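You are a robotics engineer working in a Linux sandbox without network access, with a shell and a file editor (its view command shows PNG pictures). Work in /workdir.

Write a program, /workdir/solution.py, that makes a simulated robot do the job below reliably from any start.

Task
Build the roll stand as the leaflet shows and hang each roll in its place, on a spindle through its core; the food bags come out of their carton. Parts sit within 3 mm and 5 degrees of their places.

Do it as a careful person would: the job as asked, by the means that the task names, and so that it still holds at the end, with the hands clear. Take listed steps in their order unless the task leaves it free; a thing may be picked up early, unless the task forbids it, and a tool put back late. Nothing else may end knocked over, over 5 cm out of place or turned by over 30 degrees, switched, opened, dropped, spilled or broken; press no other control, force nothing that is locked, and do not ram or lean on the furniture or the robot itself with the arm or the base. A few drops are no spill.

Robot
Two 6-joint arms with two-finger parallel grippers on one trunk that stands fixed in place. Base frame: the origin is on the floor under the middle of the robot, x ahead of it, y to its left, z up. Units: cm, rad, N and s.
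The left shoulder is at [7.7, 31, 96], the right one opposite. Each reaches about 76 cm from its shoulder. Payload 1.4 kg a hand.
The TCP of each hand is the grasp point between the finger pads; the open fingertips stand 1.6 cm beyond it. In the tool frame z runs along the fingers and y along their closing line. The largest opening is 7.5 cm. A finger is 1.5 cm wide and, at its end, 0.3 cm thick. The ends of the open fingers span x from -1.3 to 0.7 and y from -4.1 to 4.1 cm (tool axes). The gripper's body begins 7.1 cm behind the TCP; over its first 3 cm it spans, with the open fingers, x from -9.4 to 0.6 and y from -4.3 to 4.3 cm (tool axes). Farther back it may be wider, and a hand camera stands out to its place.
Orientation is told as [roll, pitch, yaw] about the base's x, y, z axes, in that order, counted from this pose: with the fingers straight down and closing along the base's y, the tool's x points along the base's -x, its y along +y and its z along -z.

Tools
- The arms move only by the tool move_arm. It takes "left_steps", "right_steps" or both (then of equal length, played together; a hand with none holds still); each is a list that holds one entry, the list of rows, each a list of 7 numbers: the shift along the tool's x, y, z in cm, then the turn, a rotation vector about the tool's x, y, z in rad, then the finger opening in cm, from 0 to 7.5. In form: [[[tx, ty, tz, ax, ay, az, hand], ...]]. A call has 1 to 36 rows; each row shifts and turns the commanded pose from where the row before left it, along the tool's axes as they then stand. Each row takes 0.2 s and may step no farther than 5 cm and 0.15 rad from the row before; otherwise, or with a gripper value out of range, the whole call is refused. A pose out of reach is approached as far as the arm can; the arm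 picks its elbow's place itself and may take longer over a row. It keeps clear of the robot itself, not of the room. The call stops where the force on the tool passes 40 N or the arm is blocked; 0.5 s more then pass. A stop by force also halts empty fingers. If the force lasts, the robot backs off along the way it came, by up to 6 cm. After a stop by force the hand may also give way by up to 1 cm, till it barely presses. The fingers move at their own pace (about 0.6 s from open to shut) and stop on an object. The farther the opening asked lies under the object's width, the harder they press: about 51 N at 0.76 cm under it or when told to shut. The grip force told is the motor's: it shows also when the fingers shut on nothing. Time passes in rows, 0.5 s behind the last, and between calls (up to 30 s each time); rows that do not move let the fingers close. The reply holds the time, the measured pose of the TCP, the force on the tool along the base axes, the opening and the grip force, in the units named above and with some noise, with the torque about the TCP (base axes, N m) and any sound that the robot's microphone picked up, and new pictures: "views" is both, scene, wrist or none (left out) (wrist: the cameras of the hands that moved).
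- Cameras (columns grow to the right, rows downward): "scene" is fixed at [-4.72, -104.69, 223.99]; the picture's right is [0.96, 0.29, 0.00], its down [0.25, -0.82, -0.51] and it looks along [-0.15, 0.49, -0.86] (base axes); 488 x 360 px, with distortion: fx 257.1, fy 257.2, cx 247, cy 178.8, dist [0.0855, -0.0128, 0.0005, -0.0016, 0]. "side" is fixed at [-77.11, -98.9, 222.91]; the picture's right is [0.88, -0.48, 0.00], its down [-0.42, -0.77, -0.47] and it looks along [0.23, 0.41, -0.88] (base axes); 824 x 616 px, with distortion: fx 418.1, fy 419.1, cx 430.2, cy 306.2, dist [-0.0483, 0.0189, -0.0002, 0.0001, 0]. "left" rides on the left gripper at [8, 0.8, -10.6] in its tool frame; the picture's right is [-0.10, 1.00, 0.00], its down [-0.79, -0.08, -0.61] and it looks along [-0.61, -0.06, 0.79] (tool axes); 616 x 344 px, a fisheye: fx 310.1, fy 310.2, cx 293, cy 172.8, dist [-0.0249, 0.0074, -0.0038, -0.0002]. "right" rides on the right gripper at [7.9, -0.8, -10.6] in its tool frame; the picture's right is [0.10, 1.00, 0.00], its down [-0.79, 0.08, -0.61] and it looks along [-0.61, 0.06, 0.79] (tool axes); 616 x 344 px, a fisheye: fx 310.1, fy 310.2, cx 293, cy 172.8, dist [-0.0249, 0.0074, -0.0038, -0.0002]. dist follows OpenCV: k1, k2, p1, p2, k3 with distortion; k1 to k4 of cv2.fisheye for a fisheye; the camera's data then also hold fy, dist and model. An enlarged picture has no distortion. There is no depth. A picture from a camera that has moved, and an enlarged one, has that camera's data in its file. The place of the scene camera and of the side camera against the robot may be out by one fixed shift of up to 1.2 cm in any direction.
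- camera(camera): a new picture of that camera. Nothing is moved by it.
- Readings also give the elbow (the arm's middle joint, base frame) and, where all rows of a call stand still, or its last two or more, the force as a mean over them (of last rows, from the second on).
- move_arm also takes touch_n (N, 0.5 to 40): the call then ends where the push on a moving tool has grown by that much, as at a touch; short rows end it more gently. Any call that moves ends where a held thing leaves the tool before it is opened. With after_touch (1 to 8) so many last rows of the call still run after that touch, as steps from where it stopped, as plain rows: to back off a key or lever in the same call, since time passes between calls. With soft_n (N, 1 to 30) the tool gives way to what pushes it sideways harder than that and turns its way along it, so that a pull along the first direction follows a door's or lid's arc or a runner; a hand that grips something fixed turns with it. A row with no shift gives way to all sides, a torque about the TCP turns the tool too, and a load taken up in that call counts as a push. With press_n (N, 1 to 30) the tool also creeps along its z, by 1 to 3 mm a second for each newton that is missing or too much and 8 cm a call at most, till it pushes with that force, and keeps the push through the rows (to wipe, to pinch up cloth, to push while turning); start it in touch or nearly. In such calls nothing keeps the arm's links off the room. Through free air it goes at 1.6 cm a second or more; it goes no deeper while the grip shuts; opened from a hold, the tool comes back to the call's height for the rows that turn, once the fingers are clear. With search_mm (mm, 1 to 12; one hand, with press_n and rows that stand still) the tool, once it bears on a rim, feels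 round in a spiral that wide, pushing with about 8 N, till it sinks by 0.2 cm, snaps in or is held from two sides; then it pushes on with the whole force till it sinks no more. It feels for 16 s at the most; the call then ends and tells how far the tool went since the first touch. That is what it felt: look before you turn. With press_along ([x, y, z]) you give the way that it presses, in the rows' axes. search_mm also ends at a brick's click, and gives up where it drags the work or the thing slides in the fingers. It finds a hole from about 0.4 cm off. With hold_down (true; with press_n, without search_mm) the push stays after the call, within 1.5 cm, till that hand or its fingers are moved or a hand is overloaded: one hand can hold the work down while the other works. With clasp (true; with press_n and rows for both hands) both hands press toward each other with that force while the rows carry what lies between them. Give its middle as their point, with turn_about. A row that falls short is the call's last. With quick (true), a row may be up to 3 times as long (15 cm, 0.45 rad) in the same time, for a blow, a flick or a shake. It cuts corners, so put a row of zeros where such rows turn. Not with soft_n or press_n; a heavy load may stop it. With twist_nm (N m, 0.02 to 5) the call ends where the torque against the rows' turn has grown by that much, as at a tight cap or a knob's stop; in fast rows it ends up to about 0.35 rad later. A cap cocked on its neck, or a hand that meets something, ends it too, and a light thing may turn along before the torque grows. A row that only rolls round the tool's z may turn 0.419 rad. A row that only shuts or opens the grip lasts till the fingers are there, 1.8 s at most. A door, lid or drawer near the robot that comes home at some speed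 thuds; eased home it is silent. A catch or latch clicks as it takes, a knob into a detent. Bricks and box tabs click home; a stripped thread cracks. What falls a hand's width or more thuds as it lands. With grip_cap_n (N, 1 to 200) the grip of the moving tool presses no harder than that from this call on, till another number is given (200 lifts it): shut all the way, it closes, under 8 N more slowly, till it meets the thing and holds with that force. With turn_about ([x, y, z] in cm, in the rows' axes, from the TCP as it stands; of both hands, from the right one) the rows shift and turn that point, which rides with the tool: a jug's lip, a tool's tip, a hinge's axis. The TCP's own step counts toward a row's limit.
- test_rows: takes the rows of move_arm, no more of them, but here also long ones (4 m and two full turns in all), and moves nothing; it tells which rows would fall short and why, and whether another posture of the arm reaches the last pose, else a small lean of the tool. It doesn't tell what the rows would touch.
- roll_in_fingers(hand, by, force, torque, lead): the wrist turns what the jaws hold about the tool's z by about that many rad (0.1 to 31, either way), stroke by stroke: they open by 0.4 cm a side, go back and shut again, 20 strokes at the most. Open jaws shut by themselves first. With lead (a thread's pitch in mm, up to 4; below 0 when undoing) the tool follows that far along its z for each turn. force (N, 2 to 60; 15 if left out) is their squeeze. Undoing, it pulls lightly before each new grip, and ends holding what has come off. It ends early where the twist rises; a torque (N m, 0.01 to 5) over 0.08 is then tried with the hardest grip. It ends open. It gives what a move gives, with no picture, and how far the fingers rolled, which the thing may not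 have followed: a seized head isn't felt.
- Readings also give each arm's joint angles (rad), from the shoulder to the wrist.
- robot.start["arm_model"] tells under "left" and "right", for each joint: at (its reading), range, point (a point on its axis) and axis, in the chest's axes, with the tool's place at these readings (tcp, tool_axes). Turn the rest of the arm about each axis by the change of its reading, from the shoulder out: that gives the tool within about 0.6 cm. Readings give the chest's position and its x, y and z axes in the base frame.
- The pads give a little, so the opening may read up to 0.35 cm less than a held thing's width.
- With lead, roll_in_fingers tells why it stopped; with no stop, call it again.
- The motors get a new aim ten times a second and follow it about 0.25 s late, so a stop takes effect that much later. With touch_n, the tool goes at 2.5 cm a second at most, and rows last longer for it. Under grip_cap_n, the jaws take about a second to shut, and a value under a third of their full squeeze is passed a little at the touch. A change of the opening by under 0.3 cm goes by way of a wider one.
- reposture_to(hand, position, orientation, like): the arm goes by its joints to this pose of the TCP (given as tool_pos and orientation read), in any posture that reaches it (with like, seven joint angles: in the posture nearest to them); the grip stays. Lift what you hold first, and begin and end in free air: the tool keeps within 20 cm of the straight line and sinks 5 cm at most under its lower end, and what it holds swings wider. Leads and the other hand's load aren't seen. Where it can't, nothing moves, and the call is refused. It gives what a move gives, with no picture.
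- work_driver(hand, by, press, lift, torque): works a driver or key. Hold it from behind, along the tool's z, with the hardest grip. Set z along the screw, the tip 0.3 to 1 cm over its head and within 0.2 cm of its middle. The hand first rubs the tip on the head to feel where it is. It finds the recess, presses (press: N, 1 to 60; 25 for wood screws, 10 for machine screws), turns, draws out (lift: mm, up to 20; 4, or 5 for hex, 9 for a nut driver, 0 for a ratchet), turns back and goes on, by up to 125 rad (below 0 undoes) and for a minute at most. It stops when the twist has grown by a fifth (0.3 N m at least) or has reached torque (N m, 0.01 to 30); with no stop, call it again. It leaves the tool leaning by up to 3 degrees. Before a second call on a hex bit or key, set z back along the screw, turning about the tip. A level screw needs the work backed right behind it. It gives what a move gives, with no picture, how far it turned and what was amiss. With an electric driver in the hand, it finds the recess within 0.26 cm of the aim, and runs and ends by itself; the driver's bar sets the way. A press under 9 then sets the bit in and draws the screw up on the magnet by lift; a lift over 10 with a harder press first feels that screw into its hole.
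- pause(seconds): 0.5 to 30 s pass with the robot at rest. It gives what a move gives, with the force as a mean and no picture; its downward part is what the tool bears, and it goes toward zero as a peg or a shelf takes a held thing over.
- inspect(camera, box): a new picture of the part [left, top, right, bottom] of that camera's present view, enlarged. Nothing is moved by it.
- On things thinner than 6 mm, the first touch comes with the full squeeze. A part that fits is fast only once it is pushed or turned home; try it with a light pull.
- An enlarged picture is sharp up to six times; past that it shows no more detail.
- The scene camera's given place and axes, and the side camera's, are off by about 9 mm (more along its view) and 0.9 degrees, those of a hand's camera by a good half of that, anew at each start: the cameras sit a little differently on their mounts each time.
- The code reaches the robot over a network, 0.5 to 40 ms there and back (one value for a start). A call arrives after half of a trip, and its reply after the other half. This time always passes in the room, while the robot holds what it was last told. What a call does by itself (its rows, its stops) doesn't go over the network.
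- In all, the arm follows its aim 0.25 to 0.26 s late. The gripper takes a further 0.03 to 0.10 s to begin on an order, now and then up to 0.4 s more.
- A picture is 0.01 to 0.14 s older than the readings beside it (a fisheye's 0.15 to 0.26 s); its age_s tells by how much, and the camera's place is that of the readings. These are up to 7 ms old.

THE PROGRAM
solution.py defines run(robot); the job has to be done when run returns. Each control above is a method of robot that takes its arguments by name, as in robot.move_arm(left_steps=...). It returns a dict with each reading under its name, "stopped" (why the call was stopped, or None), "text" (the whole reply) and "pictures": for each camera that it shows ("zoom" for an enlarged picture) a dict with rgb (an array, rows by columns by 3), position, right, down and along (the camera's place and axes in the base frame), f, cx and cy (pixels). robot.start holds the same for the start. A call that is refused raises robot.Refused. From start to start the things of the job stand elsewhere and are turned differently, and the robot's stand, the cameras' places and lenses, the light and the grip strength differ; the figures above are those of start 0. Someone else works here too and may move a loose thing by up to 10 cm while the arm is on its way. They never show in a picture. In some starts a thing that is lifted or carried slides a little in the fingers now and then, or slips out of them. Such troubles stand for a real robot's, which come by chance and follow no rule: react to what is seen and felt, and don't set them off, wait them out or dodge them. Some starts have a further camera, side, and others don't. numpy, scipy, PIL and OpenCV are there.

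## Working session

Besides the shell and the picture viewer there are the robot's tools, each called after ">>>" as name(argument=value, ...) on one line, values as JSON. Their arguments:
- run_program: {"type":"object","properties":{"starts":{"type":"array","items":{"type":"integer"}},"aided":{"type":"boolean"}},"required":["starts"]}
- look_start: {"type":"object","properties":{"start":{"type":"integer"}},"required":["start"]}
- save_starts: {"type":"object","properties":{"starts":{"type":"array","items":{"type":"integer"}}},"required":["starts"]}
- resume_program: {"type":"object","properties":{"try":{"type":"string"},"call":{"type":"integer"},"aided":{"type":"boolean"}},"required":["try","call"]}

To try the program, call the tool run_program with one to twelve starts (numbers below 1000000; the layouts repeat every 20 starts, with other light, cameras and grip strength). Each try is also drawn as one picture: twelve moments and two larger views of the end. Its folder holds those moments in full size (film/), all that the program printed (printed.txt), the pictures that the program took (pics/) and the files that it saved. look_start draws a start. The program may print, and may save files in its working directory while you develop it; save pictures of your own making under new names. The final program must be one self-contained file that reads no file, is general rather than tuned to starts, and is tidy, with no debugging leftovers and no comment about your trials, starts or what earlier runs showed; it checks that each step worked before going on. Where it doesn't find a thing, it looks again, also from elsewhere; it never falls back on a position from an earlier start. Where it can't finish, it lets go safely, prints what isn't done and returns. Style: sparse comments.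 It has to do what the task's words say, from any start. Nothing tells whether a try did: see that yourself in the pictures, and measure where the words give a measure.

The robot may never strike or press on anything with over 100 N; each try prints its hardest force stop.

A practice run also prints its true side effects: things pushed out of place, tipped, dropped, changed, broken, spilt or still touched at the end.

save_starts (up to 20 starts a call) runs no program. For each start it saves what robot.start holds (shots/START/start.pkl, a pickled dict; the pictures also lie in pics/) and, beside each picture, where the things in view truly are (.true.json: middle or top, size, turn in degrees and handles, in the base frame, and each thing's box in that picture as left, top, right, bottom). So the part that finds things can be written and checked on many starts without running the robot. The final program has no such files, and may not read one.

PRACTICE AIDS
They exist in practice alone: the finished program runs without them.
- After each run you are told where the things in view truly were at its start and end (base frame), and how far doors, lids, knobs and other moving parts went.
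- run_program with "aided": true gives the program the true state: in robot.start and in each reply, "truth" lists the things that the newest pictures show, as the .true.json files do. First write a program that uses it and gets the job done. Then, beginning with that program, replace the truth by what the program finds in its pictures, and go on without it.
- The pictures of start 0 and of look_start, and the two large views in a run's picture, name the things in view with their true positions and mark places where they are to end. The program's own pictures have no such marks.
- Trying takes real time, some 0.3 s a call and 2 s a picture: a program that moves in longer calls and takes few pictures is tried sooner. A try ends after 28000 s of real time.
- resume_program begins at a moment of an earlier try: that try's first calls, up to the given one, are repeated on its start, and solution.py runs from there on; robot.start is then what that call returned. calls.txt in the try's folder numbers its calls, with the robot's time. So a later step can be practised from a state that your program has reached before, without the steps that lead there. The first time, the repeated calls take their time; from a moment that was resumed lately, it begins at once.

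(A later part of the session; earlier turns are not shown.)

```bash
cd /workdir && cat src/i_rolls.py
```

```text
# ---------------------------------------------------------------- the rolls

SPINS = np.linspace(-1, 1, 21)
IN_CARTON = shift(-5.7, 0, 2.25)
HALF_OUT, DRAWN = shift(-9.8, 0, 2.25), shift(CARTON.low[0] - ROLL_HALF - 1.0, 0, 2.45)
SPINDLE_GRIPS = grips((-12.3, -6.1), (0.4, 1.15), LEANS[3:], (-0.6, -0.3, 0, 0.3, 0.6), best=(-12.3, 0.6), weights=(0.08, 1.5))
END_GRIP = grips(-12.3, 0.4, 0.7)[0][0]
SECOND_XS = (-6.5, -6, -5.5, -5, -4.5, -4)
IN_CORE = spread(0.6, 0.12, 0.06, 0, 0.1, 0.5)


class Berth(Slot):
    """Where a roll hangs on its spindle."""

    def __init__(self, name, x, seat):
        super().__init__(f"{name} roll", name, shift(x, 0, FLOOR + seat + SPINDLE_R - CORE_PLAY) @ ACROSS)
        self.depth = panel_top(x + 1) - seat

    def spun(self):
        """The hanging roll's poses, turned about its axis."""
        return (self.places[:, None] @ turn(X, SPINS)).reshape(-1, 4, 4)


def draw_grips(place, xs):
    """Grips on a roll at this place in the carton that keep the fingers off the carton's mouth."""
    grasps, cost = grips(xs, 0.4, LEANS, best=(xs[-1], 0.45))
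    keep = clearance(apply(place @ grasps, finger_skin(4.0)), [Part("carton", CARTON, shift())]) > 1.1
    return grasps[keep], cost[keep]


class Hanger(Builder):
    """Threads the rolls on their spindles and hangs them."""

    def __init__(self, robot):
        super().__init__(robot)
        self.berths = [Berth(*item) for item in zip(ROLLS, SPINDLE_X[::-1], SPINDLE_SEATS[::-1])]
        self.slots, self.carton = self.slots + self.berths, None

    def vacate(self, slot):
        if slot in self.berths and slot.parts:
            roll, spindle = slot.parts
            spindle.put(spindle.pose, roll)
        super().vacate(slot)

    def rest(self, spindle, roll):
        """Lets the spindle lie on the bottom of the core. Returns how far it is off the roll's middle."""
        x = (inv(roll.pose) @ spindle.pose)[0, 3]
        spindle.put(unspun(roll.pose) @ shift(x, 0, -CORE_PLAY), roll)
        return x

    def show(self, hand, near):
        """Goes to a pose near this one at which each camera sees the other hand's load well."""
        other = self.other(hand)
        poses = along(RANDOM.uniform(-13, 13, (900, 3))) @ near
        q, room = hand.solve(poses)
        merit = -0.02 * apart(near, poses) - 0.1 * self.overhang(poses @ hand.held.place)
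        for viewer, viewer_at, holder, holder_at in ((hand, poses, other, other.pose), (other, other.pose, hand, poses)):
            p = apply(inv(viewer_at @ viewer.camera.place) @ holder_at @ holder.held.place, holder.held.shape.skin[::5])
            free = in_sight(viewer.camera.pose, p.reshape(-1, 3), self.limbs(viewer)).reshape(p.shape[:2])
            merit += np.log((viewer.lens.shows(p, 10) * free * np.minimum(1, 20 / np.linalg.norm(p, axis=2))).mean(1) + 0.03)
        order = np.argsort(-merit + 99 * (room < 0.05))[:80]
        self.go(hand, poses[order[np.argmax(self.gaps(hand, q[order]) > 3)]])

    def line_up(self, roll, grasp, start):
        """Holds the roll where the left hand, with this grip, can run a spindle into it from this far off.

        Returns the spindle's axes in the roll's, and how near to the middle the hands let it get.
        """
        axes, xs = turn(Z, np.pi) @ turn(X, np.linspace(-1.75, 1.75, 11)), np.arange(0, -8.5, -0.1)
        tools = (roll.pose @ axes[:, None] @ shift(xs) @ grasp).reshape(-1, 4, 4)
        fingers = finger_skin(4 * SPINDLE_R)
        free = clearance(apply(tools, fingers), [roll], far=1.0) > 0.2
        free &= clearance(apply(tools, np.vstack([fingers, PALM.skin])), self.right.body, far=2.5) > 2.1
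        free = free.reshape(len(axes), -1)
        axes, stops = axes[free.any(1)], xs[free[free.any(1)].argmax(1)]
        axes, stops = np.tile(axes, (3, 1, 1)), np.maximum(np.r_[stops, stops - 0.4, stops - 2], xs[-1])
        ways = axes[:, None] @ shift(np.linspace(-start - 2, stops, 4).T) @ grasp
        holds = np.tile(inv(roll.place), (len(ways), 1, 1, 1))
        found = len(ways) and self.meeting((self.right, holds), (self.left, ways), 0.8 * stops)
        if not found:
            raise Trouble(f"the hands find no place to thread the {roll.name} roll")
        pose, way = found
        if self.left.held:
            self.go(self.left, pose @ ways[way, 0])
        self.go(self.right, self.carrying(self.right, pose))
        return axes[way], stops[way]

    def run_in(self, roll, spindle, axis, stop):
        """Pushes the held spindle along the core up to the stop, and leaves it there."""
        hand = self.left
        end, rested = raised(roll.pose @ axis @ shift(stop), -0.2), self.right.pose
        while apart(spindle.pose, end, 0) > 1.5:
            share = min(1.0, 9.0 / apart(spindle.pose, end, 0))
            target = self.carrying(hand, nudge(end, (1 - share) * offset(end, spindle.pose) * np.eye(6)[0]))
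            self.slide(hand, target, pace=0.9, free=False)
            if apart(hand.pose, target, 10) > 1.8 or apart(self.right.pose, rested, 10) > 1.4:
                self.slide(hand, self.carrying(hand, roll.pose @ axis @ shift(-27)), pace=1.0, free=False)
                raise Trouble(f"the spindle does not run into the {roll.name} roll")
        self.slide(hand, self.carrying(hand, end), pace=0.4, free=False)
        self.let_go(hand, roll)
        spindle.doubt = IN_CORE
        return self.rest(spindle, roll)

    def thread(self, roll, spindle):
        left, start = self.left, ROLL_HALF + SPINDLE_HALF + 3.0
        self.forward(roll)
        self.forward(spindle)
        axis, stop = self.line_up(roll, inv(spindle.place), start)
        for _ in range(3):
            self.show(left, self.carrying(left, roll.pose @ axis @ shift(8 - start)))
            fit = self.recheck(self.hands, {roll: unsure(roll), spindle: unsure(spindle)})
            if not fit or fit.support([spindle])[0] > 45:
                break
        if not fit:
            raise Trouble(f"the {roll.name} roll or its spindle has shifted in the fingers")
        self.go(left, self.carrying(left, roll.pose @ axis @ shift(-start)))
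        for _ in range(3):
            self.settle(left, self.carrying(left, roll.pose @ axis @ shift(-start)), 0.25, 22)
            if not self.recheck(self.hands, {roll: roll.doubt + 0.1 * unsure(roll)}):
                raise Trouble(f"the {roll.name} roll has shifted in the fingers")
            if np.hypot(*apply(inv(roll.pose) @ spindle.pose, [SPINDLE_HALF, 0, 0])[1:]) < 0.35:
                break
        return self.run_in(roll, spindle, axis, stop)

    def centre(self, roll, spindle):
        """Takes the spindle by the end that stands out, with a slimmer grip, and pushes it on."""
        axis, stop = self.line_up(roll, END_GRIP, abs(self.rest(spindle, roll)) + 3)
        x = self.rest(spindle, roll)
        spindle.put(along(-CORE_PLAY * Z) @ roll.pose @ shift(x) @ axis, roll)
        self.take(self.left, spindle, END_GRIP)
        return self.run_in(roll, spindle, axis, stop)

    def hang(self, hand, berth):
        roll, observer = hand.held, self.other(hand)
        spindle, = self.contents(roll)
        ease = self.ease(hand, roll, self.base.pose @ berth.spun(), inv(roll.place))
        side, spin = divmod(np.argmax(2 * ease - 0.5 * np.tile(abs(SPINS), 2)), len(SPINS))
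        place, clear = berth.places[side], 2 * CORE_PLAY + berth.depth
        self.reframe(roll, roll.pose @ turn(X, -SPINS[spin]))

        def at(x, z):
            return self.carrying(hand, self.base.pose @ place @ shift(x, 0, z))

        self.go(hand, at(0, clear + 2.5))
        x, y, z = grid((6, 10, 12, 13), (-1, 1), (1, 4))
        self.watch(observer, [apply(self.base.pose @ place, np.c_[x, y, z])], span=(18, 28), steep=0.6, avoid=hand.ghost(at(0, 0)))
        self.rest(spindle, roll)
        doubts = {roll: unsure(roll), spindle: IN_CORE, self.base: NUDGED}
        self.align(hand, raised(place, clear + 1.2), 0.4, doubts)
        for attempt in range(5):
            off = self.rest(spindle, roll)
            x = np.clip(-off, -0.45, 0.45)
            if offset(self.base.pose @ place, roll.pose)[2] > clear:
                self.settle(hand, at(x, clear + 0.6), 0.15, way=-0.5 * Z)
            else:
                self.settle(hand, at(x, 2 * CORE_PLAY + 0.7), 0.1, 3, way=-0.4 * Z)
            self.slide(hand, at(x, CORE_PLAY), pace=0.5, free=False)
            off += offset(self.base.pose @ place, roll.pose)[0]
            spindle.put(self.base.pose @ place @ shift(off, 0, CORE_PLAY), self.base)
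            shown = self.recheck([hand, observer], {roll: 0.3 * unsure(roll), spindle: IN_PLACE, self.base: 4 * SEEN})
            ends = apply(inv(self.base.pose @ place) @ spindle.pose, [(-GROOVE_Y, 0, 0), (GROOVE_Y, 0, 0)]) - (0, 0, CORE_PLAY)
            seated = shown and np.abs(ends[:, 1:]).max() < 0.55
            if seated and abs(ends[:, 0].mean()) < 0.14 + 0.02 * attempt:
                break
            if seated:
                self.slide(hand, at(np.clip(ends[:, 0].mean(), -0.45, 0.45), CORE_PLAY), pace=0.4, free=False)
            self.rest(spindle, roll)
            self.slide(hand, raised(hand.pose, CORE_PLAY + 0.9 if seated else clear + 0.5), pace=0.6, free=False)
            if not seated:
                self.align(hand, raised(place, clear + 1.2), 0.3, doubts)
        else:
            self.slide(hand, raised(hand.pose, clear + 1))
            raise Trouble(f"the spindle of the {berth.label} does not settle in its slots")
        self.settle(hand, at(0, 0.4), 0.08, 2, way=-0.4 * Z)
        self.slide(hand, at(0, 0.05), pace=0.3, free=False)
        self.let_go(hand, self.base)
        roll.place = place @ shift(offset(place, roll.place)[0])
        berth.parts = {roll: place, spindle: raised(place, CORE_PLAY)}
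        self.audit(berth, [observer, hand])

    def in_carton(self, part):
        """Whether a part reaches into the carton."""
        return (self.carton in self.things and part.name == "white"
                and clearance(apply(part.pose, part.shape.skin)[None], [self.carton])[0] < -0.4)

    def stow(self, roll):
        roll.holder, roll.place = self.carton, shift(apply(inv(self.carton.pose), roll.pose[:3, 3])[0], *IN_CARTON[1:3, 3])

    def strokes(self, roll, goals):
        """The merit and the grip of each stroke that draws the roll out: by its end at first, then near its middle."""
        if self.way_out(self.carton.pose[None])[0] < 0.4:
            return [NO_WAY]
        here, half_out, drawn = (self.carton.pose @ place[None] for place in (roll.place, HALF_OUT, DRAWN))
        if roll.place[0, 3] < HALF_OUT[0, 3] + 0.6:
            return [self.choose(self.right, roll, draw_grips(roll.place, SECOND_XS), [here, drawn, *goals])]
        return [self.choose(self.right, roll, draw_grips(roll.place, (-9, -8.5)), [here, half_out]),
                self.choose(self.right, roll, draw_grips(HALF_OUT, SECOND_XS), [half_out, drawn, *goals])]

    def way_out(self, poses):
        """With the carton at each of these poses, how far the roll stays from other things as it comes out."""
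        skin = apply(np.array([DRAWN, raised(DRAWN, 4)]), ROLLS["white"].skin).reshape(-1, 3)
        return clearance(apply(poses, skin), self.obstacles(self.carton), far=1.5)

    def carton_place(self, roll, goals):
        """A free place near by at which the roll can be drawn out."""
        carton = self.carton
        x, y, yaw = RANDOM.uniform((-6, -42, -0.8), (9, -24, 2.0), (4000, 3)).T
        here, places = carton.place, flat_pose(x, y, 0, yaw)
        places = places[clearance(apply(self.board.pose @ places, carton.shape.skin), self.obstacles(carton), far=1.0) > 0.9]
        places = places[self.way_out(self.board.pose @ places) > 0.8]
        feet = apply(places, box(CARTON.low[0], CARTON.high[0], -2.7, 2.7, 0, 0))
        places = places[(ground(feet[..., 0] - 0.5, feet[..., 1] - 0.5) == 0).all(1)]
        ease = self.ease(self.right, roll, (self.board.pose @ places @ DRAWN)[:, None], draw_grips(HALF_OUT, [-5.5])[0][::3]).max(1)
        ways = [NO_WAY]
        toil = 0.02 * apart(here, places, 10) + 0.1 * self.overhang(self.board.pose @ places @ DRAWN)
        for k in np.argsort(toil - 1.2 * ease)[:60:3]:
            place = places[k]
            carton.place = place
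            merit = min(merit for merit, _ in self.strokes(roll, goals))
            carton.place = here
            ways.append((min(merit, self.carton_grip(place)[0]) - toil[k], place))
        return best_of(ways)[1]

    def carton_grip(self, place):
        stages = [self.carton.pose[None], (self.board.pose @ place)[None]]
        return self.choose(self.right, self.carton, usual_grips(self.carton), stages)

    def move_carton(self, place):
        merit, grasp = NO_WAY if place is None else self.carton_grip(place)
        if np.isinf(merit):
            raise Trouble("the carton cannot be moved")
        self.take(self.right, self.carton, grasp)
        self.lift(self.right)
        self.put_down(self.right, place[None])

    def unpack(self, roll, goals):
        """Draws the roll out of its carton, which is first set where there is room for that."""
        hand, carton = self.right, self.carton
        if min(merit for merit, _ in self.strokes(roll, goals)) < 0.5:
            self.move_carton(self.carton_place(roll, goals))
        for _ in range(3):
            (merit, grasp), *more = self.strokes(roll, goals)
            if np.isinf(merit):
                break
            self.take(hand, roll, grasp)
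            start, end = hand.pose, carton.pose @ (raised(HALF_OUT, 0.15) @ shift(-0.2) if more else DRAWN)
            self.watch(self.left, ends_of(carton), span=(26, 45), avoid=hand.ghost(self.carrying(hand, end)))
            self.slide(hand, raised(start, 0.15), self.carrying(hand, end), pace=0.8)
            if not self.recheck(self.hands, {carton: FOUND}) or apart(roll.pose, end, 5) > 1.5:
                self.slide(hand, raised(start, 0.15), pace=0.8)
                self.let_go(hand, carton)
                self.forget(carton)
                raise Trouble("the food bags do not come out of their carton")
            if not more:
                return self.lift(hand)
            self.let_go(hand, carton)
            self.stow(roll)
        raise Trouble("the food bags cannot be reached in their carton")

    def load(self, berth):
        """Brings a roll and a spindle together and hangs them."""
        if not self.named(berth.name):
            raise Trouble(f"the {berth.label} is missing")
        (roll,), goals = self.named(berth.name), [self.base.pose @ berth.spun()]
        if self.right.held is roll and not self.serves(self.right, goals):
            self.put_back(self.right)
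        if self.packed(roll):
            self.unpack(roll, goals)
        errands = [(roll, self.plan(roll, usual_grips(roll), goals, [self.right])[1])]
        if not self.contents(roll):
            free = [spindle for spindle in self.named("spindle") if spindle.holder in self.hands] or [
                spindle for spindle in self.named("spindle") if spindle.holder in (self.board, self.base) and not self.slot_of(spindle)]
            if not free:
                raise Trouble("a spindle is missing")
            _, steps, spindle = best_of([(*self.plan(spindle, SPINDLE_GRIPS, [], [self.left]), spindle) for spindle in free])
            errands.append((spindle, steps))
        for part, steps in sorted(errands, key=lambda errand: -len(errand[1] or ())):
            self.fetch(part, steps)
        if not self.contents(roll):
            self.thread(roll, self.left.held)
        spindle, = self.contents(roll)
        self.forward(roll)
        if self.rest(spindle, roll) > 0.9:
            self.centre(roll, spindle)
        self.hang(self.right, berth)
```

```bash
cd /workdir && cat src/g_skills.py
```

```text
# ---------------------------------------------------------------- handling

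TOUCH = 22
SQUEEZE = {"carton": 14, **dict.fromkeys(ROLLS, 35)}
LEANS = np.arange(-0.2, 0.91, 0.1)
EDGEWAYS = (-np.pi / 2, np.pi / 2)
NO_WAY = -np.inf, None


def grips(xs, zs, leans, spins=0.0, best=(0.0, 0.2), weights=(0.06, 0.6)):
    """Tool poses across a part, in its axes, and what each costs for straying from the best x and lean.

    Both count forward, away from the hand's camera.
    """
    x, z, lean, flip, spin = grid(xs, zs, leans, (0, np.pi), spins)
    poses = turn(X, spin) @ turn(Z, flip) @ shift(x, 0, z) @ turn(Y, -lean) @ FINGERS_DOWN
    cost = weights[0] * abs(x - best[0]) + weights[1] * abs(lean - best[1]) + 0.4 * (z - z.min()) + 0.6 * abs(spin)
    return poses, cost


def usual_grips(part):
    if part.shape is PANEL:
        poses, cost = grips((-10.3, -6.5, -5.6, -4.7, -1.2, 0, 1.2, 4.7, 5.6), 0, LEANS, best=(1.5, 0.3), weights=(0.08, 0.6))
        return shift(z=panel_top(poses[:, 0, 3]) - 2.4) @ poses, cost
    if part.shape is RAIL:
        faces = grips(np.arange(-9, 9.1, 1.5), 2.1, LEANS)
        edges = grips(np.arange(-1.2, 1.3, 0.3), 0.2, (-0.1, 0, 0.1, 0.2), EDGEWAYS, best=(0, 0))
        return np.vstack([faces[0], shift(z=1.6) @ edges[0]]), np.r_[faces[1], edges[1] - 0.8]
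    if part.shape is CARTON:
        return grips(np.arange(-4, 4.1, 1), 3.4, LEANS, best=(-2, 0.2))
    if part.shape is SPINDLE:
        return grips(np.arange(-4, 4.1, 2), (0.4, 1.15), LEANS, (-0.4, 0, 0.4))
    return grips(np.arange(-8, 8.1, 1), 0.3, LEANS[:10], (-0.4, 0, 0.4), best=(-3, 0.4), weights=(0.1, 0.8))


def girth(part, grasps):
    """The part's width between the pads."""
    edgeways = (abs(grasps[..., 2, 1]) > 0.7) & (not isinstance(part.shape, Rod))
    return np.where(edgeways, part.shape.high[2], 2 * part.shape.high[1])


def backed(grasps, distance):
    """Grips drawn straight off the part."""
    away = unit(np.cross(grasps[..., :3, 1], X))
    away *= -np.sign((away * grasps[..., :3, 2]).sum(-1, keepdims=True))
    return along(away * np.asarray(distance)[..., None]) @ grasps


def ends_of(part):
    """Points on each end of a part."""
    skin = part.shape.skin
    return [apply(part.pose, skin[side * skin[:, 0] > 0.6 * part.shape.high[0]][::3]) for side in (-1, 1)]


class Worker(Watcher):
    """Picks things up, passes them from hand to hand and puts them down."""

    def around(self, part):
        return [other for other in self.still() if not other.rides(part)]

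    def obstacles(self, part):
        return [other for other in self.around(part) if other.name not in ("board", "table")]

    def packed(self, part):
        return part.holder in self.named("carton")

    def mistrust(self, part):
        """Unless a hand has it, the part is to be looked for anew, along with the carton that it is in."""
        if not any(part.rides(hand) for hand in self.hands):
            self.forget(part.holder if self.packed(part) else part)

    def forward(self, rod):
        """Turns a held rod's axes so that its x points away from the hand's camera and its z toward the hand."""
        tool = inv(rod.place)
        self.reframe(rod, rod.pose @ turn(X, np.arctan2(tool[1, 2], -tool[2, 2])) @ turn(Z, np.pi * (tool[0, 0] > 0)))

    def ease(self, hand, part, places, grasps):
        """How well the hand gets at the part with each grip at each place: 1 is well, 0 is only just."""
        places, grasps = np.broadcast_arrays(places, grasps)
        tools = places @ grasps
        ease = np.minimum(hand.reaches(tools, raised(tools, 8.0), places @ backed(grasps, 5)) / 0.14, 1)
        k = ease > 0
        if k.any():
            fingers = apply(tools[k], finger_skin(np.minimum(girth(part, grasps[k]) + 0.7, OPEN)))
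            ease[k] = np.minimum(ease[k], (clearance(fingers, self.around(part), far=0.5) + 0.15) / 0.6)
            k = ease > 0
        if k.any():
            ease[k] = np.minimum(ease[k], self.gaps(hand, hand.solve(tools[k])[0], BODY_SKIN, self.around(part), 1.8) / 1.8)
        return ease

    def serves(self, hand, goals):
        """Whether the grip on the held part will do at these stages."""
        return all(self.ease(hand, hand.held, stage, inv(hand.held.place)).max() > 0 for stage in goals)

    def rate(self, hand, part, options, stages, enough=1):
        """The merit of each grip, up to 2; at least the best few are worked out. At each stage one pose has to serve."""
        grasps, cost = options
        room = np.min([np.ones(len(cost))] + [hand.reaches(stage[:, None] @ grasps).max(0) for stage in stages], axis=0)
        hope = np.where(room > 0.04, 2 * np.minimum(room / 0.14, 1) - cost, -np.inf)
        order = np.argsort(-hope)[:np.isfinite(hope).sum()]
        merit = np.full(len(cost), -np.inf)
        for some in (order[k:k + 30] for k in range(0, len(order), 30)):
            if (merit > hope[some[0]]).sum() >= enough:
                break
            ease = np.minimum(clearance(apply(grasps[some], BODY_SKIN), [Part("", part.shape, shift())], far=1.4) - 0.2, 1)
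            for stage in stages:
                k = ease > 0.3
                ease[k] = np.minimum(ease[k], self.ease(hand, part, stage[:, None], grasps[some[k]]).max(0))
            merit[some] = np.where(ease > 0.3, 2 * ease - cost[some], -np.inf)
        return merit

    def choose(self, hand, part, options, stages):
        """The merit of the best grip, and that grip."""
        merit = self.rate(hand, part, options, stages)
        return merit.max(), options[0][merit.argmax()]

    def sight(self, hands, part):
        """Tells whether a part shows where it is thought to be. If it seems to have slid or pivoted, that is noted."""
        views, watched = self.shoot(*hands), [part] + [part.holder] * (part.holder in self.things)
        fit = self.recheck(hands, {thing: unsure(thing) for thing in watched}, views)
        ends, share = fit.support([part], across=True) if fit else (0, 0.0)
        if fit and fit.support([part])[0] < 25:
            return False
        if self.packed(part) or (ends >= 5 and share > 0.7):
            return bool(fit)
        place, doubt = part.place, part.doubt
        self.relocate(part, views, 0.16 if fit and ends < 5 else 0.05)
        if apart(place, part.place, 10) > 1.0:
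            return False
        part.place, part.doubt = place, doubt
        return bool(fit)

    def seek(self, hand, part):
        """Looks at a part with this hand's camera from one place after another, and tells whether it showed."""
        eyes, hands, place = [], [hand] + [self.other(hand)] * part.rides(self.other(hand)), part.place
        while not self.sight(hands, part):
            eyes.append(hand.camera.pose)
            if len(eyes) > 4:
                part.place = place
                return False
            self.watch(hand, ends_of(part), span=(24, 36), steep=0.25 if len(hands) > 1 else 0.8, unlike=eyes)
        return True

    def opening_for(self, hand, part, grasp):
        """The opening that leaves the fingers as far from the part as from its neighbours."""
        plays = np.r_[0.7, np.arange(1.0, 3.6, 0.5)]
        openings = np.minimum(girth(part, grasp) + plays, OPEN)
        others = self.around(part) + [p for p in self.limbs(self.other(hand)) if not p.rides(part)]
        return openings[np.argmax(np.minimum(plays / 2, clearance(apply(part.pose @ grasp, finger_skin(openings)), others)))]

    def take(self, hand, part, grasp):
        """Looks at the part from just off it, comes in and shuts the fingers on it."""
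        def off(distance):
            return part.pose @ backed(grasp, distance)

        self.jaws(hand, OPEN)
        gaps = np.arange(2.0, 12.0, 0.5)
        free = clearance(apply(off(gaps), finger_skin(OPEN)), self.still()) > 1.3
        gap = gaps[np.argmax(free & (clearance(apply(off(gaps), finger_skin(0.0)), [part]) > 1.3))]
        self.go(hand, off(gap + 1))
        self.settle(hand, off(gap), 0.5)
        expected = part.pose
        if not self.seek(hand, part) or apart(expected, part.pose, 10) > 2.0:
            self.mistrust(part)
            raise Trouble(f"the {part.name} is not where it was")
        if apart(hand.pose, off(gap), 10) > 1.2:
            self.go(hand, off(gap))
            self.look([hand], {part: 4 * SEEN})
        opening, width = self.opening_for(hand, part, grasp), girth(part, grasp)
        self.jaws(hand, opening)
        self.settle(hand, off(gap - 0.8), 0.25)
        if self.slide(hand, off(0.15), touch_n=TOUCH):
            self.slide(hand, off(gap))
            self.mistrust(part)
            raise Trouble(f"the fingers met something on their way to the {part.name}")
        self.settle(hand, off(0), 0.2, 5, way=(off(0) - off(1))[:3, 3])
        self.jaws(hand, 0, grip_cap_n=SQUEEZE.get(part.name, 200))
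        if abs(hand.width + 0.1 - width) > 0.3 + 0.06 * width:
            self.jaws(hand, opening)
            self.slide(hand, off(gap))
            self.mistrust(part)
            raise Trouble(f"the fingers did not close on the {part.name}")
        grasp = nudge(grasp, offset(grasp, inv(part.pose) @ hand.pose) * (1, 0, 1, 0, 1, 0))
        part.home = part.place if part.home is None else part.home
        part.holder, part.place, part.doubt = hand, inv(grasp), SEEN
        hand.held, hand.girth, self.recent = part, width, []

    def lift(self, hand):
        """Raises the held part till it is free."""
        part, heights = hand.held, np.arange(2.5, 9.0, 0.5)
        free = clearance(apply(raised(part.pose, heights), part.shape.skin), self.still()) > 1.5
        if self.slide(hand, raised(hand.pose, heights[np.argmax(free)] + 0.5), touch_n=30):
            raise Trouble(f"the {part.name} is caught")

    def let_go(self, hand, holder):
        """Opens the fingers and draws them off the part, which stays with this holder."""
        part, hand.held, self.recent = hand.held, None, []
        grasp = inv(part.pose) @ hand.pose
        self.relax(hand)
        part.put(part.pose, holder)
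        self.jaws(hand, self.opening_for(hand, part, grasp), grip_cap_n=200)
        poses = part.pose @ backed(grasp, np.arange(1.5, 9.0, 0.5))
        gaps = clearance(apply(poses, finger_skin(0.0)), self.still() + self.limbs(self.other(hand)), far=1.5)
        if self.slide(hand, poses[np.argmax(np.where(hand.reaches(poses) > -0.02, gaps, -9))], touch_n=TOUCH):
            raise Trouble(f"the {hand.name} hand is caught at the {part.name}")

    def carrying(self, hand, pose):
        """The tool pose that brings the held part to this pose."""
        return pose @ inv(hand.held.pose) @ hand.pose

    def put_down(self, hand, places):
        """Sets the held part down at the first handy one of these places. If it has pivoted, that rights it."""
        part = hand.held
        pivots = np.radians([0, -12, 12, -24, 24, -36, 36, -48, 48])
        skins = apply(self.board.pose @ raised(places, 0.6), part.shape.skin)
        merit = 4 * clearance(skins, [thing for thing in self.things if not thing.rides(hand)], far=0.5)
        merit -= np.linspace(0, 0.6, len(places))
        ease = self.ease(hand, part, self.board.pose @ places[:, None], inv(turn(Y, pivots) @ part.place))
        k, n = np.unravel_index(np.argmax(ease + merit[:, None] - 1.5 * abs(pivots)), ease.shape)
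        pose, pivot = self.board.pose @ places[k], turn(Y, pivots[n])
        self.go(hand, raised(pose @ inv(pivot @ part.place), 3.5 + 22 * abs(np.sin(pivots[n]))))
        self.look([hand], {part: 0.25 * unsure(part)})
        part.place = pivot @ part.place
        self.slide(hand, self.carrying(hand, raised(pose, 1.5)), pace=0.8, free=not n)
        if not n:
            self.settle(hand, self.carrying(hand, raised(pose, 1.0)), 0.25)
        self.slide(hand, self.carrying(hand, raised(pose, -0.1)), free=False, touch_n=TOUCH)
        self.let_go(hand, self.board)
        part.place, part.doubt = places[k], unsure(part)
        if isinstance(part.shape, Rod):
            self.reframe(part, unspun(part.pose))

    def put_back(self, hand):
        """Sets the held part down in a rack or a cradle, or else on a free spot. The carton goes where it stood."""
        part = hand.held
        if part.shape is CARTON:
            return self.put_down(hand, part.home[None])
        x, flip = grid((0, -3, 3), (0, np.pi))
        places = (rests(part)[:, None] @ shift(x) @ turn(Z, flip)).reshape(-1, 4, 4)
        if isinstance(part.shape, Rod):
            self.forward(part)
            x, y, yaw = RANDOM.uniform((-6, -56, -np.pi), (24, 52, np.pi), (3000, 3)).T
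            spots = flat_pose(x, y, ground(x, y) + part.shape.radius, yaw)
            skins = apply(self.board.pose @ spots, part.shape.skin)
            free = (clearance(skins, self.obstacles(part), far=2.5) > 2) & (clearance(skins, [self.board], far=1) > -0.2)
            places = (np.vstack([places, spots[free][:30]])[:, None] @ turn(X, np.linspace(-0.8, 0.8, 5))).reshape(-1, 4, 4)
        return self.put_down(hand, places)

    def meeting(self, first, second, merit):
        """A level frame in the air in which two hands can work together and which of their ways suits it, or None.

        Each of first and second is a hand with its tool poses in the frame's axes: a row of them for each way.
        """
        count = 40000
        x, y, z, yaw, spin = RANDOM.uniform((26, -22, 86, -np.pi, -1.5), (54, 24, 108, np.pi, 1.5), (count, 5)).T
        frames, way = flat_pose(x, y, z, yaw) @ turn(X, spin), RANDOM.integers(len(merit), size=count)
        k, room, toil = np.arange(count), np.full(count, 0.25), 0.05 * z + 0.15 * self.overhang(frames)
        for hand, poses in (first, second):
            for step in range(poses.shape[1]):
                tools = frames[k] @ poses[way[k], step]
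                q, left = hand.solve(tools)
                room[k] = np.minimum(room[k], left)
                travel = np.linalg.norm((q - hand.q) * JOINT_LEVERS, axis=1)
                toil[k] += (0.003 * travel + 0.5 * tools[:, 2, 2] + 0.1 * self.overhang(tools)) / poses.shape[1]
                k = k[room[k] > 0.08]
        (hand, poses), (other, others) = first, second
        for i in k[np.argsort(toil[k] - merit[way[k]] - 5 * room[k])][:600]:
            ghost = hand.ghost(frames[i] @ poses[way[i], 0])
            q, others_q = hand.solve(frames[i] @ poses[way[i]])[0], other.solve(frames[i] @ others[way[i]])[0]
            if (self.gaps(other, others_q, BODY_SKIN, ghost, 2.0).min() > 1.8 and all(
                    self.gaps(*arm, parts=self.still(), far=4.5).min() > 4 for arm in ((hand, q), (other, others_q)))):
                return frames[i], way[i]
        return None

    def plan_hand_over(self, giver, gives, takes):
        """From rated grips of both hands, the best way to pass a part: its merit, the two grips and the meeting pose."""
        pairs = np.column_stack(grid(*(np.flatnonzero(np.isfinite(merit)) for _, merit in (gives, takes))))
        if not len(pairs):
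            return None
        i, j = RANDOM.permutation(pairs)[:1500].T
        gripper = [Part("", p.shape, shift(y=side * 1.5)) for p, side in zip(giver.body, (-1, 1, 0, 0))]
        skin = np.vstack([finger_skin(OPEN), BODY_SKIN])[::2]
        gap = clearance(apply(inv(gives[0][i]) @ takes[0][j], skin), gripper, far=3.0)
        merit = np.where(gap > 1.5, 0.5 * (gives[1][i] - 2) + takes[1][j] + 0.4 * (gap - 3), -np.inf)
        k = np.argsort(-merit)[:min(np.isfinite(merit).sum(), 200)]
        gives, takes = gives[0][i[k]], takes[0][j[k]]
        found = len(k) and self.meeting((giver, backed(gives[:, None], (0, 4))),
                                        (self.other(giver), backed(takes[:, None], (0, 7))), merit[k])
        return (merit[k[found[1]]] - 0.4, gives[found[1]], takes[found[1]], found[0]) if found else None

    def plan_passing(self, first, part, takes, and_back):
        """The merit and the steps of passing a part on from this hand, and perhaps back, into one of these rated grips."""
        options, second, last = usual_grips(part), self.other(first), []
        if second.held or first.held not in (part, None):
            return NO_WAY
        if and_back:
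            way = self.plan_hand_over(second, (options[0], self.rate(second, part, options, [], np.inf)), takes)
            if not way:
                return NO_WAY
            takes, last = (way[1][None], np.array(way[:1])), [(first, *way[2:])]
        if first.held:
            gives = inv(part.place)[None], np.full(1, 2.0)
        else:
            gives = options[0], self.rate(first, part, options, [part.pose[None]], np.inf)
        way = self.plan_hand_over(first, gives, takes)
        return (way[0], [(first, way[1], None)] * (not first.held) + [(second, *way[2:])] + last) if way else NO_WAY

    def plan(self, part, options, goals, takers):
        """The best way to get a part into one of these hands with a grip that serves at the goals: merit and steps."""
        if part.holder in takers and self.serves(part.holder, goals):
            return 2.0, []
        ways = [NO_WAY]
        for hand in takers:
            if not hand.held and part.holder not in self.hands:
                merit, grasp = self.choose(hand, part, options, [part.pose[None], *goals])
                ways.append((merit, [(hand, grasp, None)]))
        if best_of(ways)[0] < 0.2:
            takes = {hand: (options[0], self.rate(hand, part, options, goals, np.inf)) for hand in takers}
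            ways += [self.plan_passing(self.other(hand), part, takes[hand], False) for hand in takers]
            for k, hand in enumerate(takers * 8):
                if best_of(ways)[0] < -0.6 - 0.08 * k and (part.shape is not PANEL or part.holder is hand):
                    ways.append(self.plan_passing(hand, part, takes[hand], True))
        return best_of(ways) if np.isfinite(best_of(ways)[0]) else NO_WAY

    def fetch(self, part, steps):
        """Each step is a hand, its grip, and where the other hand is to offer the part if that has it."""
        if steps is None:
            self.mistrust(part)
            raise Trouble(f"no hand can bring the {part.name} to its place")
        for hand, grasp, pose in steps:
            giver = self.other(hand)
            if pose is None:
                self.take(hand, part, grasp)
                self.lift(hand)
            else:
                self.go(giver, self.carrying(giver, pose))
                self.take(hand, part, grasp)
                self.let_go(giver, hand)
        return part.holder
```

```bash
cd /workdir && cat src/j_run.py src/h_job.py
```

```text
# ---------------------------------------------------------------- the whole job

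class Job(Hanger):
    """Does one step after another, and picks up the thread after a setback."""

    def survey(self):
        self.find_board()
        self.place_trunk()
        for region in REGIONS[:2] + REGIONS[:5]:
            self.scan(region)
        absent = [part for part in self.things if not self.in_rack(part)]
        self.things = [part for part in self.things if part not in absent]
        self.base, self.carton, *rolls = laid_out(self.board)
        white = Part("white", ROLLS["white"], IN_CARTON, self.carton)
        white.doubt = SEEN
        self.missing = [self.base, self.carton, *rolls, white, *absent]
        self.retrieve()

    def in_rack(self, part):
        place, merit = part.place, self.try_place(part, self.recent, 2 * SEEN)
        part.place, part.doubt = place, None
        return merit > 0.55

    def guesses(self, part):
        """Places in the board's axes at which a missing part may well be."""
        poses = [part.pose]
        if part.name == "white" and self.carton in self.things:
            poses += list(self.carton.pose @ IN_CARTON @ shift((0, -2.5, -5, -7.5, 2.5, 5)))
        if part.shape is SPINDLE:
            for roll in self.loose_rolls():
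                if np.linalg.norm(roll.pose[:3, 3] - part.pose[:3, 3]) < 20:
                    poses += list(unspun(roll.pose) @ shift(np.arange(-15, 16, 3), 0, -CORE_PLAY))
        if isinstance(part.shape, Rod) and all(seat.parts for seat in self.grooves):
            poses += [self.base.pose @ raised(berth.places[0], CORE_PLAY * (part.shape is SPINDLE))
                      for berth in self.berths if not berth.parts]
        slides = (0, -3, 3, -6, 6) if part.shape in (PANEL, RAIL, SPINDLE) else (0,)
        return [inv(self.board.pose) @ pose for pose in poses] + [place @ shift(x) for x in slides for place in rests(part)]

    def loose_rolls(self):
        return [roll for name in ROLLS for roll in self.named(name) if not self.slot_of(roll)]

    def nest(self, part):
        """Notes what a part that has been found lies in, and which way round the base is to be built on."""
        if self.in_carton(part):
            self.stow(part)
        if part is self.base and len(self.family(part)) == 1 and not -0.75 * np.pi < heading(part.pose) <= 0.25 * np.pi:
            part.place = part.place @ turn(Z, np.pi)
        for seat in [seat for seat in self.grooves + self.notches if seat.name == part.name and not seat.parts]:
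            for place in seat.places[apart(self.base.pose @ seat.places, part.pose, 11) < 0.6]:
                part.holder, part.place, part.doubt, seat.parts = self.base, place, None, {part: place}
        for roll in self.loose_rolls() * (part.shape is SPINDLE):
            ends = apply(inv(roll.pose) @ part.pose, [(-ROLL_HALF, 0, 0), (ROLL_HALF, 0, 0)])
            if np.linalg.norm(ends[:, 1:], axis=1).max() < CORE_R and abs(ends[:, 0]).min() < 1.3 * ROLL_HALF:
                self.rest(part, roll)

    def retrieve(self):
        """Looks for all that is missing. What is not found stays missing."""
        for part in list(self.missing):
            if part in self.missing and self.find(part, self.guesses(part)):
                self.nest(part)

    def step(self):
        """Does the next thing that is to be done; tells whether there was one."""
        if self.base not in self.things:
            raise Trouble("the base is missing")
        slot = next((slot for slot in self.slots if not slot.parts), None)
        if slot in self.berths:
            self.load(slot)
        elif slot in self.notches:
            self.fill(slot)
        elif slot and any(later.parts for later in self.notches):
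            raise Trouble(f"the {slot.label} is out of place under the rails")
        elif slot:
            self.fill(slot, self.grooves[1] if slot is self.grooves[0] else None)
        elif self.carton.home is not None and (abs(offset(self.carton.home, self.carton.place)) > (2.5, 2.5, 9, 9, 9, 0.3)).any():
            self.move_carton(self.carton.home)
        else:
            for slot in self.slots[::-1]:
                self.audit(slot, self.hands)
            return False
        return True

    def recover(self, setbacks):
        """Finds out how things stand. After every second setback in a row, rolls and spindles are taken up afresh."""
        for hand in self.hands:
            self.relax(hand)
            if hand.held and self.in_carton(hand.held):
                roll = hand.held
                self.let_go(hand, self.carton)
                self.stow(roll)
            self.rise(hand, 1.5)
        for hand in self.hands * (setbacks == 3):
            self.scan(REGIONS[2], [hand])
        for hand, part in [(hand, hand.held) for hand in self.hands if hand.held]:
            seen = self.seek(self.other(hand), part)
            for thing in self.contents(part):
                if seen and not self.seek(self.other(hand), thing):
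                    self.forget(thing)
            if not seen or part is self.carton or (setbacks % 2 == 0 and isinstance(part.shape, Rod)):
                self.put_back(hand)
            if not seen:
                self.forget(part)
        if self.base in self.things and not self.seek(min(self.hands, key=lambda hand: bool(hand.held)), self.base):
            self.forget(self.base)
        self.retrieve()

    def work(self):
        setbacks = 0
        for _ in range(45):
            try:
                if self.base is None:
                    self.survey()
                elif setbacks:
                    self.recover(setbacks)
                if not self.step():
                    return True
                setbacks = 0
            except (Trouble, self.robot.Refused) as trouble:
                print(f"Setback: {trouble}.")
                setbacks += 1
                if setbacks > 7:
                    break
        return False

    def withdraw(self):
        """Sets down what is still held, and takes the hands clear of the work."""
        for hand in self.hands * 3:
            try:
                if hand.held:
                    self.put_back(hand)
                self.park(hand)
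            except (Trouble, self.robot.Refused) as trouble:
                print(f"Setback: {trouble}.")


def run(robot):
    job = Job(robot)
    done = job.work()
    job.withdraw()
    undone = [slot.label for slot in job.slots if not slot.parts] or ["putting the carton back and the last check"]
    print("The stand is built and the rolls hang." if done else f"Not done: {', '.join(undone)}.")


# ---------------------------------------------------------------- the stand

class Slot:
    """A place in the stand, with the poses in the base's axes in which a part fills it, and the parts now in it."""

    def __init__(self, label, name, places):
        self.label, self.name, self.places = label, name, places
        self.parts, self.redone = {}, 0


class Seat(Slot):
    """The part's ends, at the lever from its middle, meet the joint at the entry's height; it is clear at the depth."""

    def __init__(self, label, name, places, lever, entry, depth):
        super().__init__(label, name, places)
        self.lever, self.entry, self.depth = lever, entry, depth

    def tilted(self, first, second, x=0.0, first_y=0.0, second_y=0.0):
        """Poses beside the seated one, from the heights and sideways shifts of the part's -x end and +x end."""
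        return (shift(x, (first_y + second_y) / 2, (first + second) / 2)
                @ turn(Z, (second_y - first_y) / (2 * self.lever)) @ turn(Y, (first - second) / (2 * self.lever)))

    def way_in(self):
        """One end feels its way in with a sideways sweep, then the other."""
        t = np.linspace(0, 1, 121)
        first = self.entry + np.interp(t, (0, 0.15, 0.5, 0.7), (0.45, -0.4, -0.55, -0.7))
        second = self.entry + np.interp(t, (0, 0.15, 0.5, 0.7, 1), (1.5, 0.65, 0.5, -0.4, -0.6))
        early, late = (np.interp(t, (a, a + 0.05, a + 0.15, a + 0.35), (0, 1, 1, 0)) for a in (0.13, 0.65))
        sweep = 0.4 * np.sin(2 * np.pi * t / 0.15)
        if self.name == "panel":
            x = np.interp(t, (0.4, 0.55, 1), (0.45, -0.15, 0))
        else:
            x = 0.35 * (early + 0.5 * late) * np.sin(2 * np.pi * t / 0.1)
        return self.tilted(first, second, x, early * sweep, (early + late) * sweep)


ACROSS = turn(Z, [np.pi / 2, -np.pi / 2])
IN_PLACE = spread(0.35, 0.15, 0.25, 0.4, 0.8, 0.7)


def misfit(part, place):
    """How far a part of the stand is from its place, along itself or at its ends across; 1 is what is allowed."""
    ends = apply(inv(place) @ part.place, [(-GROOVE_Y, 0, 0), (GROOVE_Y, 0, 0)])
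    lengthwise, across = {"panel": (0.35, 0.4), "rail": (0.35, 0.4), "spindle": (0.23, 0.55)}.get(part.name, (0.23, 0.8))
    return max(abs(ends[:, 0].mean()) / lengthwise, abs(ends[:, 1:]).max() / across)


class Builder(Worker):
    """Puts the stand together."""

    def __init__(self, robot):
        super().__init__(robot)
        self.grooves = [Seat(f"{side} panel", "panel", shift(0, [y], FLOOR), 14, 1.0, 1.0)
                        for side, y in (("right", -GROOVE_Y), ("left", GROOVE_Y))]
        self.notches = [Seat(f"{end} rail", "rail", shift(x, 0, FLOOR + z - NOTCH) @ ACROSS, GROOVE_Y, NOTCH, 3.4)
                        for end, x, z in zip(("rear", "front"), (RAIL_X, -RAIL_X), RAIL_SEATS[::-1])]
        self.slots, self.base = self.grooves + self.notches, None

    def slot_of(self, part):
        return next((slot for slot in self.slots if part in slot.parts), None)

    def vacate(self, slot):
        if slot:
            for part in slot.parts:
                part.doubt = unsure(part)
            slot.parts = {}

    def forget(self, part):
        self.vacate(self.slot_of(part))
        super().forget(part)

    def take(self, hand, part, grasp):
        super().take(hand, part, grasp)
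        self.vacate(self.slot_of(part))

    def audit(self, slot, hands):
        """Looks whether a slot's parts sit in their places. If they do not, the slot is to be filled anew."""
        doubts, eyes, shown = {**dict.fromkeys(slot.parts, IN_PLACE), self.base: NUDGED}, [], False
        for hand in hands + hands[:1] + [None]:
            if self.recheck(hands, doubts):
                shown, worst = True, max(misfit(*item) for item in slot.parts.items())
                if worst < 1 + 0.25 * slot.redone:
                    for part, place in slot.parts.items():
                        part.place = place @ shift(offset(place, part.place)[0] * (part.shape is not RAIL))
                        part.doubt = None
                    return
            if hand:
                eyes.append(hand.camera.pose)
                ends = sorted(ends_of(next(iter(slot.parts))), key=lambda end: np.linalg.norm(end[0] - hand.shoulder()))
                self.watch(hand, ends[:1], span=(20, 30), steep=0.7, unlike=eyes)
        slot.redone += 1
        for part in list(slot.parts) * (not shown):
            self.forget(part)
        self.vacate(slot)
        raise Trouble(f"the {slot.label} does not sit in its place")

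    def align(self, hand, place, within, doubts):
        """Holds the part at this pose in the base's axes, as both cameras see it."""
        part = hand.held
        for _ in range(3):
            self.settle(hand, self.carrying(hand, self.base.pose @ place), within, 14)
            if not self.recheck([hand, self.other(hand)], doubts):
                raise Trouble(f"the {part.name} does not show over its place")
            if apart(part.pose, self.base.pose @ place, 14) < 2 * within:
                return

    def insert(self, hand, seat):
        part, observer, way = hand.held, self.other(hand), seat.way_in()
        place = seat.places[self.ease(hand, part, self.base.pose @ seat.places, inv(part.place)).argmax()]
        self.go(hand, self.carrying(hand, self.base.pose @ raised(place, seat.depth + 3)))
        x, z = grid((10.5, 12, 13.5), (-1, 1, 3))
        mouth = np.c_[x, 0 * x, z + seat.entry]
        self.watch(observer, [apply(self.base.pose @ place, mouth * (side, 1, 1) + (0, y, 0))
                              for side in (-1, 1) for y in (-0.6, 0.6)], span=(22, 36), steep=0.35,
                   avoid=hand.ghost(self.carrying(hand, self.base.pose @ place)))
        doubts = {part: unsure(part), self.base: NUDGED}
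        for aside in (0, 0.1, -0.1, 0.25, -0.25):
            aim = place @ shift(y=aside)
            self.align(hand, raised(aim @ way[0], seat.depth - seat.entry + 1.5), 0.5, doubts)
            self.align(hand, raised(aim @ way[0], seat.depth - seat.entry), 0.2, {part: 0.25 * doubts[part], self.base: 4 * SEEN})
            if self.enter(hand, seat, aim, doubts):
                self.let_go(hand, self.base)
                part.place, seat.parts = place, {part: place}
                return self.audit(seat, [observer, hand])
            self.slide(hand, raised(hand.pose, seat.depth + 1))
        raise Trouble(f"the {seat.label} does not go in")

    def enter(self, hand, seat, place, doubts):
        """Works the held part into its seat, and tells whether it is home."""
        part, hands = hand.held, [hand, self.other(hand)]

        def height():
            self.recheck(hands, doubts)
            miss = offset(self.base.pose @ place, part.pose)
            return miss[2] + seat.lever * abs(miss[4]) if np.hypot(*miss[:2]) < 0.7 else np.inf

        self.slide(hand, *self.carrying(hand, self.base.pose @ place @ seat.way_in()), pace=0.22, free=False)
        if height() > seat.entry - 0.15:
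            return False
        for push in (0.5, 1.2):
            t = np.linspace(0, 1, 25)
            z = np.interp(t, (0, 0.7), (seat.entry - 0.6, -push))
            way = seat.tilted(z, z, 0, *[0.15 * np.sin(4 * np.pi * t)] * 2)
            self.slide(hand, *self.carrying(hand, self.base.pose @ place @ way), pace=0.3, free=False)
            if height() < 0.35:
                return True
        return False

    def fill(self, seat, relay=None):
        """Fills a seat. If no hand gets a part there, the relay seat is filled and the other hand takes it from there."""
        parts, ways = [part for part in self.named(seat.name) if self.slot_of(part) in (None, relay)], []
        if not parts:
            raise Trouble(f"the {seat.label} is missing")
        for part in [part for part in parts if part.holder in self.hands] or sorted(parts, key=lambda p: bool(self.slot_of(p))):
            ways.append((*self.plan(part, usual_grips(part), [self.base.pose @ seat.places], self.hands), part))
            if ways[-1][0] > 1.2:
                break
        merit, steps, part = best_of(ways)
        if relay and not relay.parts and merit < 0.5:
            return self.fill(relay)
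        self.insert(self.fetch(part, steps), seat)
```

```bash
cd /workdir && ls runs/025_start27 | head -80; grep -v "^ *fit\|^ *c[0-9]* *fit" runs/025_start27/printed.txt | head -40; python3 lg.py 025_start27 0 | cut -c1-220 | tail -70
```

```text
calls.txt
det031carton.pkl
det031white.pkl
det386spindle.pkl
det421spindle.pkl
det424spindle.pkl
det427spindle.pkl
det466spindle.pkl
det536spindle.pkl
det604spindle.pkl
det635spindle.pkl
det638spindle.pkl
det641spindle.pkl
det644spindle.pkl
det646spindle.pkl
det649spindle.pkl
film
film.png
fit001.jpg
fit002.jpg
fit003.jpg
fit004.jpg
fit005.jpg
fit006.jpg
fit007.jpg
fit008.jpg
fit009.jpg
fit010.jpg
fit011.jpg
fit012.jpg
fit013.jpg
fit014.jpg
fit015.jpg
fit016.jpg
fit017.jpg
fit018.jpg
fit019.jpg
fit020.jpg
fit021.jpg
fit022.jpg
fit023.jpg
fit024.jpg
fit025.jpg
fit026.jpg
fit027.jpg
fit028.jpg
fit029.jpg
fit030.jpg
fit031.jpg
fit032.jpg
fit033.jpg
fit034.jpg
fit035.jpg
fit036.jpg
fit037.jpg
fit038.jpg
fit039.jpg
fit040.jpg
fit041.jpg
fit042.jpg
fit043.jpg
fit044.jpg
fit045.jpg
fit046.jpg
fit047.jpg
fit048.jpg
fit049.jpg
fit050.jpg
fit051.jpg
fit052.jpg
fit053.jpg
fit054.jpg
fit055.jpg
fit056.jpg
fit057.jpg
fit058.jpg
fit059.jpg
fit060.jpg
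fit061.jpg
fit062.jpg
370 Setback: no free way for the right hand.
404 Setback: the fingers met something on their way to the spindle.
456 Setback: the fingers did not close on the spindle.
468 Setback: the left hand was stopped: out of reach.
508 Setback: the white roll or its spindle has shifted in the fingers.
579 Setback: no free way for the right hand.
628 Setback: the fingers did not close on the spindle.
660 Setback: the fingers did not close on the spindle.
670 Not done: white roll.
670 1690.8 2779
468 RECOVER 4 t=1125
471 put_back right
471 put_down right
480 RELOCATE base (0,0,0|0,0,0) -> True -> True
480 STEP t=1148
480 TAKE right white x-3.0 z0.3 l0.1 s0.0
491 TAKE left spindle x-6.1 z0.4 l0.6 s-0.3
496 WRONG spindle (-2.8,-0.1,8.3) tilt 45 h 1.7 err (-9.1,0.1,-0.3|0.2)
496 RELOCATE spindle (0.01,-0.06,0.16|0,0.5,0.2) -> True -> True
504 thread white spindle
508 MOVED notched tie rail -10.7,3.2,12.8 tilt 28 near -12.2,-0.1,6.2
508 MOVED roll spindle -2.7,0.2,8.3 tilt 45 near -2.8,-0.1,8.3
508 MOVED roll spindle 2.9,0.3,9.5 tilt 53 near 2.8,0.1,9.5
508 MOVED blue cling film roll -2.5,0.2,7.6 tilt 13 near -2.9,0,7.6
508 MOVED brown baking paper roll 3,0.1,8.8 tilt 19 near 2.9,-0.1,8.8
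508 PRINT Setback: the white roll or its spindle has shifted in the fingers.
508 RECOVER 5 t=1208
511 MOVED notched tie rail -10.8,3.2,12.6 tilt 28 near -10.7,3.2,12.8
511 RELOCATE spindle (-7.78,-0.17,-3.69|-0.3,-23.2,1) -> False
513 RELOCATE spindle (-6.65,0.16,3.67|0.6,24,-0.7) -> False
515 RELOCATE spindle (0,0,0|0,0,0) -> False
517 RELOCATE spindle (5.42,0,-6.32|0,-48.3,-0.4) -> False
519 RELOCATE spindle (1.02,-0.08,8.27|0.2,47.3,0.8) -> False -> False
519 put_back left
519 put_down left
521 MOVED notched tie rail 3.4,17.1,3.8 tilt 23 near 0,31.1,2.4
530 reply stopped in row 1 (left hand): the force on the tool passed its limit at 40 N (the readings are from after the stop); the commanded pose is now the measured one ['stopped in row 1 (left hand) -> w 4.07
531 forget spindle
532 MOVED notched tie rail 3.5,16,2 tilt 42 near 3.4,17.1,3.8
533 RELOCATE base (-0.05,0,0|0,0,-0.1) -> True -> True
536 MOVED notched tie rail 3.6,15.9,1.6 tilt 28 near 3.5,16,2
536 FOUND spindle (12,29.7,1.5|0,4,66)
536 STEP t=1314
536 TAKE left spindle x-12.3 z1.1 l0.1 s-0.3
547 thread white spindle
562 centre white spindle
564 TAKE left spindle x-12.3 z0.4 l0.7 s0.0
578 hang right white roll
579 PRINT Setback: no free way for the right hand.
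579 RECOVER 6 t=1422
591 forget spindle
591 put_back right
591 put_down right
592 reply None ['heard: thud, thud'] ->  off (-0.07,-0.23,0.34|-0.9,-0.1,0.4) F -5,2,-1 w 4.01
593 MOVED roll spindle -67.2,-83.4,-74.1 tilt 168 near 0.9,-26.3,1.3
601 MOVED roll spindle -66.6,-83.5,-74.1 tilt 110 near -67.2,-83.4,-74.1
601 RELOCATE base (-0.06,0.05,0.05|0.3,0.2,0.1) -> True -> True
604 FOUND spindle (10.8,-2.9,13.2|0,-1,89)
604 WRONG spindle (8.4,0.1,10.7) tilt 45 h 1.7 err (2.4,-3.1,2.5|-1.0)
604 STEP t=1486
604 TAKE right white x-3.0 z0.3 l0.2 s0.0
614 TAKE left spindle x-12.3 z0.9 l0.8 s0.6
618 WRONG spindle (8.4,0.1,10.7) tilt 45 h 1.7 err (2.8,-2.9,2.3|-0.1)
628 forget spindle
628 PRINT Setback: the fingers did not close on the spindle.
628 RECOVER 7 t=1531
631 MOVED notched tie rail 12.3,-0.1,11.6 tilt 0 near 12.1,0,11.6
632 RELOCATE base (0,0,0|0,0,0) -> True -> True
635 locate left
649 FOUND spindle (3.7,16.4,2.6|0,0,170)
649 WRONG spindle (2.9,0.3,9.5) tilt 72 h 1.6 err (0.8,16.1,-6.9|-9.3)
649 STEP t=1634
649 TAKE left spindle x-6.1 z0.4 l0.6 s-0.3
653 WRONG spindle (2.9,0.3,9.5) tilt 72 h 1.6 err (0.8,15.8,-7.2|-9.2)
653 RELOCATE spindle (-0.01,0.13,-0.37|0,-0.2,0) -> True -> True
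660 forget spindle
660 PRINT Setback: the fingers did not close on the spindle.
661 put_back right
661 put_down right
670 PRINT Not done: white roll.
```

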